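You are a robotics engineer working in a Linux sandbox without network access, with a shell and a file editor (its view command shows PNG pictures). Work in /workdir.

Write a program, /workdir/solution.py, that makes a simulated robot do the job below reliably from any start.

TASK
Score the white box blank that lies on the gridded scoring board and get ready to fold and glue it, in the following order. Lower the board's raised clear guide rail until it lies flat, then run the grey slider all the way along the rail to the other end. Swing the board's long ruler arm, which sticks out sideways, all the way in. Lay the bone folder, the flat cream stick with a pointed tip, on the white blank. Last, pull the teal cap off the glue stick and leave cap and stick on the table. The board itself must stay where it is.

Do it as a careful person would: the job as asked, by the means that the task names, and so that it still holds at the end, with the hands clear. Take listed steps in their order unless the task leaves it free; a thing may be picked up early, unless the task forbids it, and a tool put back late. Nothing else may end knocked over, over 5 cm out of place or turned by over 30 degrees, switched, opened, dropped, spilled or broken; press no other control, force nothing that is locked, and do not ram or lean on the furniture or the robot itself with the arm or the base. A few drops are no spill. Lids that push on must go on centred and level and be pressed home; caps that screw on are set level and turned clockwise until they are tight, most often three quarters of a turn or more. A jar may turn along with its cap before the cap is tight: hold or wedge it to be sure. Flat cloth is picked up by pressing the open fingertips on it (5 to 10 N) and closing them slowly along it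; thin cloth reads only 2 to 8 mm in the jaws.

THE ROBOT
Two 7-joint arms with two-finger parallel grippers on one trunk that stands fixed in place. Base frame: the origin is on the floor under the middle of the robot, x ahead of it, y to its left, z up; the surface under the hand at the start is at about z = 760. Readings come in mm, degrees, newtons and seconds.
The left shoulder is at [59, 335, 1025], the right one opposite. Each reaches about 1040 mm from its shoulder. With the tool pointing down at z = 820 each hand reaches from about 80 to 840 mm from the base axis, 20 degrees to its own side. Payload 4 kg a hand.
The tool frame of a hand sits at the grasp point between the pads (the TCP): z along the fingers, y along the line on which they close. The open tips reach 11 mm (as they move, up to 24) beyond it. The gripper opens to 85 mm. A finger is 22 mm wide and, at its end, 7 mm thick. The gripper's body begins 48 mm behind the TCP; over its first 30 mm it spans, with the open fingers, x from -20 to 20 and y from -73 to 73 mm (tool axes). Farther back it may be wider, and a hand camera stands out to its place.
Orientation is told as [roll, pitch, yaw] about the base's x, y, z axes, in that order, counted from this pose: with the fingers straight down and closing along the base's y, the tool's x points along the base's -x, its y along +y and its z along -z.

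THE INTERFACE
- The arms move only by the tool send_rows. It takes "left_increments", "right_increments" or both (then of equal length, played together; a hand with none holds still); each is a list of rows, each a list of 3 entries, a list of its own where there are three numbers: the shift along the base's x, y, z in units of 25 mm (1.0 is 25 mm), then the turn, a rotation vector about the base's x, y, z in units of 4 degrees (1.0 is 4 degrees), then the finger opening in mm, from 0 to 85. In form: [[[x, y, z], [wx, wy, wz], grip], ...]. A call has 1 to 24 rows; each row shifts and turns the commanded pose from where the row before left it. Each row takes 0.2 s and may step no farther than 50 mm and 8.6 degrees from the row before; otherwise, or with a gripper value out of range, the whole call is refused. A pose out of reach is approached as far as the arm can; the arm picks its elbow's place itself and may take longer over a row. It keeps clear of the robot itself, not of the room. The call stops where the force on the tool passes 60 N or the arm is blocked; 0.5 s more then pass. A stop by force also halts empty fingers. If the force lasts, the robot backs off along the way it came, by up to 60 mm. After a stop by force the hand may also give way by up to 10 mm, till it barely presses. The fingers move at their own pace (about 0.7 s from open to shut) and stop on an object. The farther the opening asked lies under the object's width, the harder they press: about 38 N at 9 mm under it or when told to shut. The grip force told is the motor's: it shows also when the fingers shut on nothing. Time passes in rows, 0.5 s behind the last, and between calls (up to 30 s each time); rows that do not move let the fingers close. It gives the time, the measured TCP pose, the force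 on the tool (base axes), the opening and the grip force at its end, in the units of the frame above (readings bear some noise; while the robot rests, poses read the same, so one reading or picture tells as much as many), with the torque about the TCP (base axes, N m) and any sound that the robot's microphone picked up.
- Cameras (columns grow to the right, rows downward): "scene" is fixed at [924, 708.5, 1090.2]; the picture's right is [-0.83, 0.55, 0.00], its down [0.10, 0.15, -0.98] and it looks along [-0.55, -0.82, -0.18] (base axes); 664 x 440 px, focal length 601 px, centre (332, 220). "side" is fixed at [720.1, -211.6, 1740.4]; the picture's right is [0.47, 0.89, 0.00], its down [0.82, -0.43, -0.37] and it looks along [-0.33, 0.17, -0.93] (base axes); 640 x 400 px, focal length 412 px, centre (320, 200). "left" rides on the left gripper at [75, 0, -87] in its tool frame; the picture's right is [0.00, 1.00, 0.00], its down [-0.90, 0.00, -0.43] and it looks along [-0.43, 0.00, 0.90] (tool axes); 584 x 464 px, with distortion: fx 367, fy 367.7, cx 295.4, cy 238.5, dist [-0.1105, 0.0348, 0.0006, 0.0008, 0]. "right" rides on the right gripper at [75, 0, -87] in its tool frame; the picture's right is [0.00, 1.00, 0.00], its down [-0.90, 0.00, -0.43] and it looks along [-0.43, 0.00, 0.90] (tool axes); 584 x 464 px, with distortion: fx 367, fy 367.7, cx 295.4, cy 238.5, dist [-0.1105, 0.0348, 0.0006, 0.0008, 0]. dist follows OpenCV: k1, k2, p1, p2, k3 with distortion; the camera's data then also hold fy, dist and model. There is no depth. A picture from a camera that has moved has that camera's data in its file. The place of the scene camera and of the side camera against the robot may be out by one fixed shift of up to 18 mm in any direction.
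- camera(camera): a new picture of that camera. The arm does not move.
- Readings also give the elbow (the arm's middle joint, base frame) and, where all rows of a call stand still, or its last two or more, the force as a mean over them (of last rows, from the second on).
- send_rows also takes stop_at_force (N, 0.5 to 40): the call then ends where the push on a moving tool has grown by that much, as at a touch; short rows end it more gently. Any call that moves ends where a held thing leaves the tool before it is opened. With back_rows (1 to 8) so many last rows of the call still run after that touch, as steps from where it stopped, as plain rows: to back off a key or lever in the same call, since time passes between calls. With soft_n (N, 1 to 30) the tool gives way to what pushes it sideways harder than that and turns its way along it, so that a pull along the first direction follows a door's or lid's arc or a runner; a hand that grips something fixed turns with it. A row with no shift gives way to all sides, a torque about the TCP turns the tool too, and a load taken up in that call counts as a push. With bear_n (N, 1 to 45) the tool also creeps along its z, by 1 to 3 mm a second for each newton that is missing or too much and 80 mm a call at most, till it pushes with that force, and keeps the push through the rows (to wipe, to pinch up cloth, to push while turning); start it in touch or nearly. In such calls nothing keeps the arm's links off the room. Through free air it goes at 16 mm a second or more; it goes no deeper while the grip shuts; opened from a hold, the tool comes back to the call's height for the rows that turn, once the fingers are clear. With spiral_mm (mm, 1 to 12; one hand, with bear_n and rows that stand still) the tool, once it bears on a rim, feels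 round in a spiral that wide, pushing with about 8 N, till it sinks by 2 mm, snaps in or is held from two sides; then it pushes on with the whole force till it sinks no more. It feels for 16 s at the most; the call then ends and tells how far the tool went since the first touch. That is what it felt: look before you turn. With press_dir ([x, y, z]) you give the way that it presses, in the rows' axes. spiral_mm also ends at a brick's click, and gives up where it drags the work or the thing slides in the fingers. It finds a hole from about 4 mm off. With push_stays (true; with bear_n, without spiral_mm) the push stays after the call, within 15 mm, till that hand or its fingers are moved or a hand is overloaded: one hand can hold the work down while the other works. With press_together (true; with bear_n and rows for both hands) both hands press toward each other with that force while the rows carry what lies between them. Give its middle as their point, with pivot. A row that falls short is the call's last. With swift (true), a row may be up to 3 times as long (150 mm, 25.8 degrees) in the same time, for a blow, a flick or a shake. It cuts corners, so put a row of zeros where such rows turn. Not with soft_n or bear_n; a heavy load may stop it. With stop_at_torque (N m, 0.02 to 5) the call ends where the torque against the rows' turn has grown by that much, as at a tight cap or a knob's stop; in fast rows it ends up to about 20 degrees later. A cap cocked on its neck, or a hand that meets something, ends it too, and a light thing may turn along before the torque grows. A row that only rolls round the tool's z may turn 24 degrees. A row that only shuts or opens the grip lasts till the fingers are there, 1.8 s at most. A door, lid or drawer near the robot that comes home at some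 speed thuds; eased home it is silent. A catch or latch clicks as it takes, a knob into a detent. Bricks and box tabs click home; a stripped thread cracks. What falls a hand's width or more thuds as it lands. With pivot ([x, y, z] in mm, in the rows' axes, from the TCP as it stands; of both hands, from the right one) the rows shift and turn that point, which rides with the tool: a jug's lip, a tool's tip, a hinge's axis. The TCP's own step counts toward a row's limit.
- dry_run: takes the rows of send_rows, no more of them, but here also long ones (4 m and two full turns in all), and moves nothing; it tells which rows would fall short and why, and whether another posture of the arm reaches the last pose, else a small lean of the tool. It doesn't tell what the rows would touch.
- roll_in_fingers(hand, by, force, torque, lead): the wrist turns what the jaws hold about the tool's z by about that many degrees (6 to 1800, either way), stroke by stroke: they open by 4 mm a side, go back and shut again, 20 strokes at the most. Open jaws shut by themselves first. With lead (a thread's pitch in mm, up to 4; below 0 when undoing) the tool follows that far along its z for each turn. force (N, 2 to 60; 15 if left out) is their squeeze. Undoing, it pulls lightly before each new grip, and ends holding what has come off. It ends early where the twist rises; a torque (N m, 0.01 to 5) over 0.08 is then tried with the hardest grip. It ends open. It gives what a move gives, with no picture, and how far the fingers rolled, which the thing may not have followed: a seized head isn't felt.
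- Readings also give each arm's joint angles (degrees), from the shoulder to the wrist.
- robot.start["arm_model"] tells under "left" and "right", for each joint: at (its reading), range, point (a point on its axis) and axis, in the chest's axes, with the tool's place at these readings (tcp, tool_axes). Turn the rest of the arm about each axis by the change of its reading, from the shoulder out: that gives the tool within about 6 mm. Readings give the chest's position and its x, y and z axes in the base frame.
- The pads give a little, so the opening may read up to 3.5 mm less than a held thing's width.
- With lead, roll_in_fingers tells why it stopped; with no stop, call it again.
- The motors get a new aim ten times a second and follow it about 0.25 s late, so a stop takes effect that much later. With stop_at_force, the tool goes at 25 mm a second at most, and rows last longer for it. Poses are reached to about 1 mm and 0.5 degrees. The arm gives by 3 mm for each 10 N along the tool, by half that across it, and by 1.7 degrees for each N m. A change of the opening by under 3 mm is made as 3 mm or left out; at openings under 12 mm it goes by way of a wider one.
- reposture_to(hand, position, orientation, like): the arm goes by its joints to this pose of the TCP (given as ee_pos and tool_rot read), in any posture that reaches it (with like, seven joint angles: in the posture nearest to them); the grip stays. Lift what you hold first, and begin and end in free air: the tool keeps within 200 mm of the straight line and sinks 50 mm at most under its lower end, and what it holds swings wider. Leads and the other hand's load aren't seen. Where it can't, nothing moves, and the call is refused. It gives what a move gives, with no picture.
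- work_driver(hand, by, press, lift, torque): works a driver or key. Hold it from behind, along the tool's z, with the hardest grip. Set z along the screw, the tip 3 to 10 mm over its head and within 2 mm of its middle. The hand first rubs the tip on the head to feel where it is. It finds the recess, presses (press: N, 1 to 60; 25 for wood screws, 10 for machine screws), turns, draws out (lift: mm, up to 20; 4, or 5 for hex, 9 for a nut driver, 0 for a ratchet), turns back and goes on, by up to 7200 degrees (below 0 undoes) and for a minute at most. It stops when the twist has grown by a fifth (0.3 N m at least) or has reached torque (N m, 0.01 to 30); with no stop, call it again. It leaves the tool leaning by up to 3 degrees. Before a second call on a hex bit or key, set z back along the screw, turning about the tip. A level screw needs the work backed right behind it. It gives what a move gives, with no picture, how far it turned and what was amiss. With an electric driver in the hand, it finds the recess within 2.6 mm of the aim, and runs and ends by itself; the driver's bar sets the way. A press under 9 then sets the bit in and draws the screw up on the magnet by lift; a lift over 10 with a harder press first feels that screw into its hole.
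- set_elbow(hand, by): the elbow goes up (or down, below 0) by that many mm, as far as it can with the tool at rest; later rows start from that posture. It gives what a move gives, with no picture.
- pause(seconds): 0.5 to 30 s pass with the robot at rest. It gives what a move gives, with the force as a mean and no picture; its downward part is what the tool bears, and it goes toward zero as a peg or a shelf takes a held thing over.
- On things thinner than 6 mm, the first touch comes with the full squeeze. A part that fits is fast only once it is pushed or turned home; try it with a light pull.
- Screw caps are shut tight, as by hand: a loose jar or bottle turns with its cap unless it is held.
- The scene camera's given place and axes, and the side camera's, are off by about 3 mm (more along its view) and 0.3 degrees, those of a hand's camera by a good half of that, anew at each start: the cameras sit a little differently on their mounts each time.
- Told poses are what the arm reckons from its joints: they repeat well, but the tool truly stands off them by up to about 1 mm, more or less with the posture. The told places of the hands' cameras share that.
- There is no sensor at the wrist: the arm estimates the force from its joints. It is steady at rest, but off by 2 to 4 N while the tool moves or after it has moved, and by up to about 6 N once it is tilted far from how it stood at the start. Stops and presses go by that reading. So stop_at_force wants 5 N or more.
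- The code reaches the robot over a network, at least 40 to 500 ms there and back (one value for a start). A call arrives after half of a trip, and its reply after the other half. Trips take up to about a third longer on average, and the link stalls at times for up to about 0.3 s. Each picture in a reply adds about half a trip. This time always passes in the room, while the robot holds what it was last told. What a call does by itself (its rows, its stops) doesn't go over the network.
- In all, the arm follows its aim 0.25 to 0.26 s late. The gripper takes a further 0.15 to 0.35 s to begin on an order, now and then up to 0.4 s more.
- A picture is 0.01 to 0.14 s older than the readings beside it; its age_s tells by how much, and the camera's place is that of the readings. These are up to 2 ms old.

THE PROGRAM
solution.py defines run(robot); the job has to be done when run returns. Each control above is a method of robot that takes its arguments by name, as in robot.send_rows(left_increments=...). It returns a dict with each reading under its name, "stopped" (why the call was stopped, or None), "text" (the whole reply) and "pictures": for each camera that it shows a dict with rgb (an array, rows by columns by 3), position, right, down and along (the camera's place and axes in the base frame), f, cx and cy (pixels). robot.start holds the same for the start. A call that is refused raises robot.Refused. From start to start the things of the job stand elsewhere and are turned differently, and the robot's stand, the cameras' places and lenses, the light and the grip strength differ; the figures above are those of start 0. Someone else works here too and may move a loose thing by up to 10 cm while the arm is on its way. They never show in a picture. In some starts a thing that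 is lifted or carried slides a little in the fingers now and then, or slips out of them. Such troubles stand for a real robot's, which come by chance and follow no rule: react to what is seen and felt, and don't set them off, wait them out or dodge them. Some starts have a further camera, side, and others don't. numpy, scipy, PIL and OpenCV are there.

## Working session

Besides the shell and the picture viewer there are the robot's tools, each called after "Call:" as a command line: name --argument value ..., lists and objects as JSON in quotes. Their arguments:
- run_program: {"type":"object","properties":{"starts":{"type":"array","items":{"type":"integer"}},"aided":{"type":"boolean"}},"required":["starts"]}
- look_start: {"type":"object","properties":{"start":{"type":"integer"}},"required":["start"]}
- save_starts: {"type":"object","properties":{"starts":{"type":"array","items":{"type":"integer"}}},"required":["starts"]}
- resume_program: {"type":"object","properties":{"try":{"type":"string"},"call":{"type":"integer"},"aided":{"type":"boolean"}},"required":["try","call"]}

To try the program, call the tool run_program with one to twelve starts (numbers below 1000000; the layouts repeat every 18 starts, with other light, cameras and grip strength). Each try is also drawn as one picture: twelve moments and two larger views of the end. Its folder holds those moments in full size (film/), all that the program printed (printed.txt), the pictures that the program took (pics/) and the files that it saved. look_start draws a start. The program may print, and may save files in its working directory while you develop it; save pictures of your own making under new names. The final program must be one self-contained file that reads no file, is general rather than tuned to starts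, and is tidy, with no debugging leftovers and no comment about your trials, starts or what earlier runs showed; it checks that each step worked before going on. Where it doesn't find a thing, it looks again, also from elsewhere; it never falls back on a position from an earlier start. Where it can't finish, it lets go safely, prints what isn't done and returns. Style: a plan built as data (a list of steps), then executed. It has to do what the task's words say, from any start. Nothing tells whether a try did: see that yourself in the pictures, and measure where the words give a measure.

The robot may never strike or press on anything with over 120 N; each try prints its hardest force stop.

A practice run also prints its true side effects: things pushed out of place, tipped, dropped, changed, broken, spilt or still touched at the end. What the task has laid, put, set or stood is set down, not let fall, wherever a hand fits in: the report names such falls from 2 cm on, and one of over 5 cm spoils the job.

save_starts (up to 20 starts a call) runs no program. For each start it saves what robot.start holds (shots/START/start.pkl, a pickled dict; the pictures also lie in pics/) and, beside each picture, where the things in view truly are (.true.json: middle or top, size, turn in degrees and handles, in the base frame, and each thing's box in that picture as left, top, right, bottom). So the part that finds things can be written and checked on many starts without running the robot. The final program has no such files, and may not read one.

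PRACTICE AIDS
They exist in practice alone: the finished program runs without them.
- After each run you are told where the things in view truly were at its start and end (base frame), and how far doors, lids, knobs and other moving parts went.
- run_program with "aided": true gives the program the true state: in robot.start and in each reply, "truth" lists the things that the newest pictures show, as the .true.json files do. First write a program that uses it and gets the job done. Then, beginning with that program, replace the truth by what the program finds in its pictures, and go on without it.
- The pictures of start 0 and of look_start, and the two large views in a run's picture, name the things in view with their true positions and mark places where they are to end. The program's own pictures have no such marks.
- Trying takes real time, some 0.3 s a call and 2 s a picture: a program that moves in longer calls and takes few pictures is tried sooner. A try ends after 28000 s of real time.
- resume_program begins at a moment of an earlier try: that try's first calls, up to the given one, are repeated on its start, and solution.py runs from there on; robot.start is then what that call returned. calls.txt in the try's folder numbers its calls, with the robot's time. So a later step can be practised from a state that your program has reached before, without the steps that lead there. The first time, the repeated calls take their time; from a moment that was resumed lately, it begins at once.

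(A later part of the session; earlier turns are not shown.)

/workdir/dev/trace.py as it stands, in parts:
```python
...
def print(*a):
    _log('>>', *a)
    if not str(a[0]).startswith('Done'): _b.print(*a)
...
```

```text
truly, at the end (base frame, mm): clear guide rail middle [502.0, 37.0, 783.0], turned to -0.0 degrees (shut 0.0, open 92.0); scoring slider middle [353.0, 28.0, 787.0], slid to 305.0 (shut 0.0, open 305.0); swing-out ruler middle [442.0, -163.0, 773.0], turned to 88.0 degrees (shut 88.0, open 0.0); bone folder middle [513.0, -39.0, 782.0], turned 1.0 degrees; white box blank middle [510.0, -30.0, 779.0], its own corners [[401.0, 28.0, 779.0], [403.0, -92.0, 779.0], [619.0, -88.0, 779.0], [617.0, 33.0, 779.0]], 100% lying open; glue stick middle [436.0, 230.0, 801.0], turned -90.0 degrees; glue stick cap middle [490.0, 272.0, 773.0], turned -90.0 degrees; pulpboard coaster middle [585.0, -540.0, 761.0], turned -88.0 degrees; scored card base middle [660.0, 445.0, 760.0], its own corners [[550.0, 511.0, 761.0], [555.0, 371.0, 761.0], [770.0, 379.0, 761.0], [766.0, 518.0, 761.0]], 100% lying open; rubber stamp middle [672.0, -555.0, 773.0], turned -81.0 degrees; orange box blank middle [665.0, 285.0, 760.0], its own corners [[560.0, 351.0, 761.0], [554.0, 230.0, 761.0], [770.0, 219.0, 761.0], [776.0, 339.0, 761.0]], 100% lying open; paper offcut middle [705.0, -421.0, 760.0], its own corners [[641.0, -416.0, 760.0], [679.0, -480.0, 760.0], [769.0, -426.0, 760.0], [731.0, -362.0, 760.0]], 100% lying open; folded paper slip middle [717.0, -401.0, 769.0], its own corners [[674.0, -382.0, 762.0], [709.0, -448.0, 762.0], [711.0, -447.0, 763.0], [676.0, -381.0, 763.0]], 52% lying open; folded scrap paper middle [713.0, -412.0, 763.0], its own corners [[654.0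, -389.0, 760.0], [706.0, -475.0, 760.0], [706.0, -474.0, 761.0], [655.0, -389.0, 761.0]], 51% lying open; note card middle [582.0, -685.0, 760.0], its own corners [[547.0, -620.0, 760.0], [540.0, -747.0, 760.0], [617.0, -751.0, 760.0], [623.0, -624.0, 760.0]], 100% lying open; purple card sheet middle [660.0, 615.0, 760.0], its own corners [[555.0, 688.0, 761.0], [550.0, 549.0, 761.0], [766.0, 541.0, 761.0], [770.0, 681.0, 761.0]], 100% lying open
truly, parts that move: clear guide rail turns from 0 (shut) to 92 (open) degrees: 91 at the start, -0 to 91 on the way, -0 at the end; scoring slider slides from 0 (shut) to 305 (open) mm: 0 at the start, 0 to 305 on the way, 305 at the end; swing-out ruler turns from 88 (shut) to 0 (open) degrees: 0 at the start, 0 to 88 on the way, 88 at the end; scoring button slides from 0 (shut) to 2 (open) mm: -0 at the start, -0 to -0 on the way, -0 at the end; orange ink pad lid turns from 0 (shut) to 150 (open) degrees: -0 at the start, -0 to -0 on the way, -0 at the end; punch ram slides from 0 (shut) to 11 (open) mm: -0 at the start, -0 to -0 on the way, -0 at the end; punch lever turns from 0 (shut) to 8 (open) degrees: -0 at the start, -0 to -0 on the way, -0 at the end
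Done: bring the arms into their working posture
Done: find the scoring board
Done: lower the guide rail
Done: run the slider to the other end
Done: clear the ruler's way
Done: swing the ruler half way in
Done: see that the ruler's way is still clear
Done: swing the ruler all the way in
Done: lay the bone folder on the blank
Done: pull the cap off the glue stick
Done: leave the cap standing on the table
Done: take the hands away

start 9017: the program ran to its end; ended at 280 s after 135 calls; force stops 0; side effects: none; picture: runs/052_start9017/film.png
truly, at the start (base frame, mm): clear guide rail middle [552.0, 115.0, 813.0], turned to 91.0 degrees (shut 0.0, open 92.0); scoring slider middle [708.0, 120.0, 823.0], slid to 0.0 (shut 0.0, open 305.0); swing-out ruler middle [404.0, -195.0, 773.0], turned to 0.0 degrees (shut 88.0, open 0.0); bone folder middle [561.0, -276.0, 763.0], turned 112.0 degrees; white box blank middle [560.0, 20.0, 779.0], its own corners [[451.0, 78.0, 779.0], [453.0, -42.0, 779.0], [669.0, -38.0, 779.0], [667.0, 83.0, 779.0]], 100% lying open; glue stick middle [485.0, 280.0, 801.0], turned -90.0 degrees; glue stick cap middle [485.0, 280.0, 839.0], turned -90.0 degrees; scoring button middle [708.0, 128.0, 822.0], slid to -0.0 (shut 0.0, open 2.0); scoring board middle [550.0, 0.0, 774.0], turned -90.0 degrees; orange box blank middle [715.0, 335.0, 760.0], its own corners [[610.0, 401.0, 761.0], [604.0, 280.0, 761.0], [820.0, 269.0, 761.0], [826.0, 390.0, 761.0]], 100% lying open; scored card base middle [710.0, 495.0, 760.0], its own corners [[600.0, 561.0, 761.0], [605.0, 421.0, 761.0], [820.0, 429.0, 761.0], [815.0, 569.0, 761.0]], 100% lying open; grid sheet middle [748.0, -49.0, 760.0], its own corners [[608.0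, 167.0, 760.0], [608.0, -265.0, 760.0], [888.0, -265.0, 760.0], [888.0, 167.0, 760.0]], 100% lying open
truly, at the end (base frame, mm): clear guide rail middle [552.0, 88.0, 783.0], turned to -0.0 degrees (shut 0.0, open 92.0); scoring slider middle [403.0, 78.0, 787.0], slid to 305.0 (shut 0.0, open 305.0); swing-out ruler middle [492.0, -112.0, 773.0], turned to 88.0 degrees (shut 88.0, open 0.0); bone folder middle [563.0, 12.0, 782.0], turned -178.0 degrees; white box blank middle [560.0, 20.0, 779.0], its own corners [[451.0, 78.0, 779.0], [453.0, -43.0, 779.0], [669.0, -38.0, 779.0], [666.0, 82.0, 779.0]], 100% lying open; glue stick middle [486.0, 280.0, 801.0], turned -90.0 degrees; glue stick cap middle [544.0, 318.0, 773.0], turned -91.0 degrees; pulpboard coaster middle [635.0, -490.0, 761.0], turned -88.0 degrees; note card middle [632.0, -635.0, 760.0], its own corners [[597.0, -570.0, 760.0], [591.0, -696.0, 760.0], [667.0, -700.0, 760.0], [673.0, -574.0, 760.0]], 100% lying open; scored card base middle [710.0, 495.0, 760.0], its own corners [[600.0, 561.0, 761.0], [605.0, 421.0, 761.0], [820.0, 429.0, 761.0], [815.0, 569.0, 761.0]], 100% lying open; rubber stamp middle [722.0, -505.0, 773.0], turned -81.0 degrees; orange box blank middle [715.0, 335.0, 760.0], its own corners [[610.0, 401.0, 761.0], [604.0, 280.0, 761.0], [820.0, 269.0, 761.0], [826.0, 390.0, 761.0]], 100% lying open; rubber stamp middle [707.0, -588.0, 773.0], turned -111.0 degrees; scoring button middle [403.0, 78.0, 795.0], slid to -0.0 (shut 0.0, open 2.0); paper offcut middle [755.0, -371.0, 760.0], its own corners [[691.0, -366.0, 760.0], [729.0, -430.0, 760.0], [819.0, -376.0, 760.0], [781.0, -312.0, 760.0]], 100% lying open; folded scrap paper middle [764.0, -362.0, 763.0], its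 own corners [[704.0, -339.0, 760.0], [756.0, -425.0, 760.0], [756.0, -424.0, 761.0], [705.0, -339.0, 761.0]], 51% lying open
truly, parts that move: clear guide rail turns from 0 (shut) to 92 (open) degrees: 91 at the start, -0 to 91 on the way, -0 at the end; scoring slider slides from 0 (shut) to 305 (open) mm: 0 at the start, 0 to 305 on the way, 305 at the end; swing-out ruler turns from 88 (shut) to 0 (open) degrees: 0 at the start, 0 to 88 on the way, 88 at the end; scoring button slides from 0 (shut) to 2 (open) mm: -0 at the start, -0 to -0 on the way, -0 at the end; punch ram slides from 0 (shut) to 11 (open) mm: -0 at the start, -0 to -0 on the way, -0 at the end; orange ink pad lid turns from 0 (shut) to 150 (open) degrees: -0 at the start, -0 to -0 on the way, -0 at the end; punch lever turns from 0 (shut) to 8 (open) degrees: -0 at the start, -0 to -0 on the way, -0 at the end
Done: bring the arms into their working posture
Done: find the scoring board
Done: lower the guide rail
Done: run the slider to the other end
Done: clear the ruler's way
Done: swing the ruler half way in
Done: see that the ruler's way is still clear
Done: swing the ruler all the way in
Done: lay the bone folder on the blank
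Done: pull the cap off the glue stick
Done: leave the cap standing on the table
Done: take the hands away
```

```bash
cd /workdir && md5sum solution.py && wc -l solution.py && python3 -c "import ast;ast.parse(open('solution.py').read());print('ok')" && grep -nE "open\(|imwrite|pickle|truth|np\.load|\.save\(" solution.py | head; ls runs | tail -14
```

```text
6553c8602d3682ae6a2d353ec567a780  solution.py
1413 solution.py
ok
046_start5018
051_start5018
052_start7016
052_start7024
052_start7038
052_start7042
052_start7048
052_start7070
052_start9001
052_start9002
052_start9003
052_start9005
052_start9006
052_start9017
```

View /workdir/runs/052_start9003/film.png

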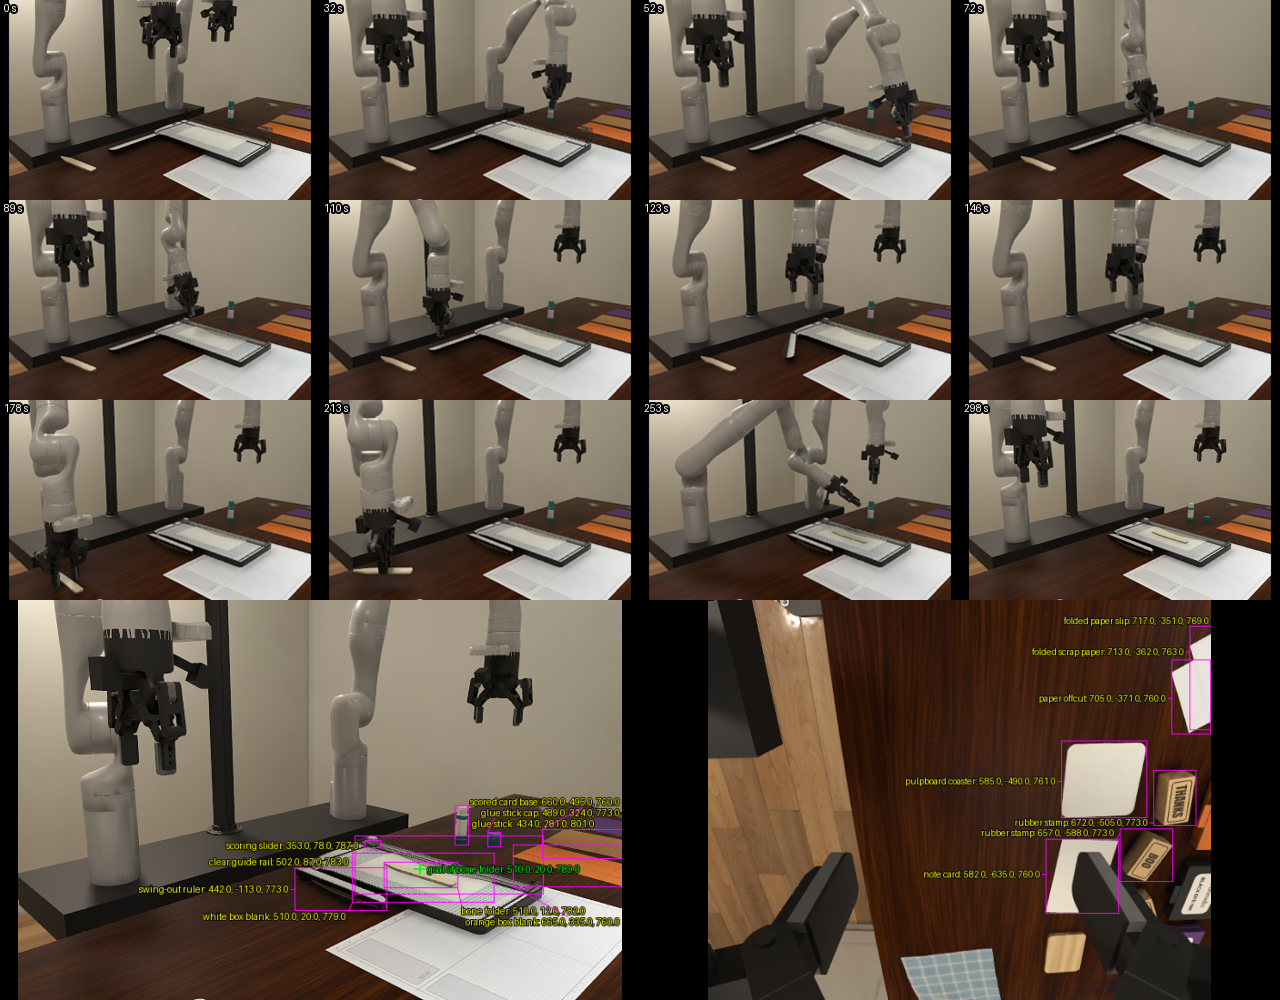

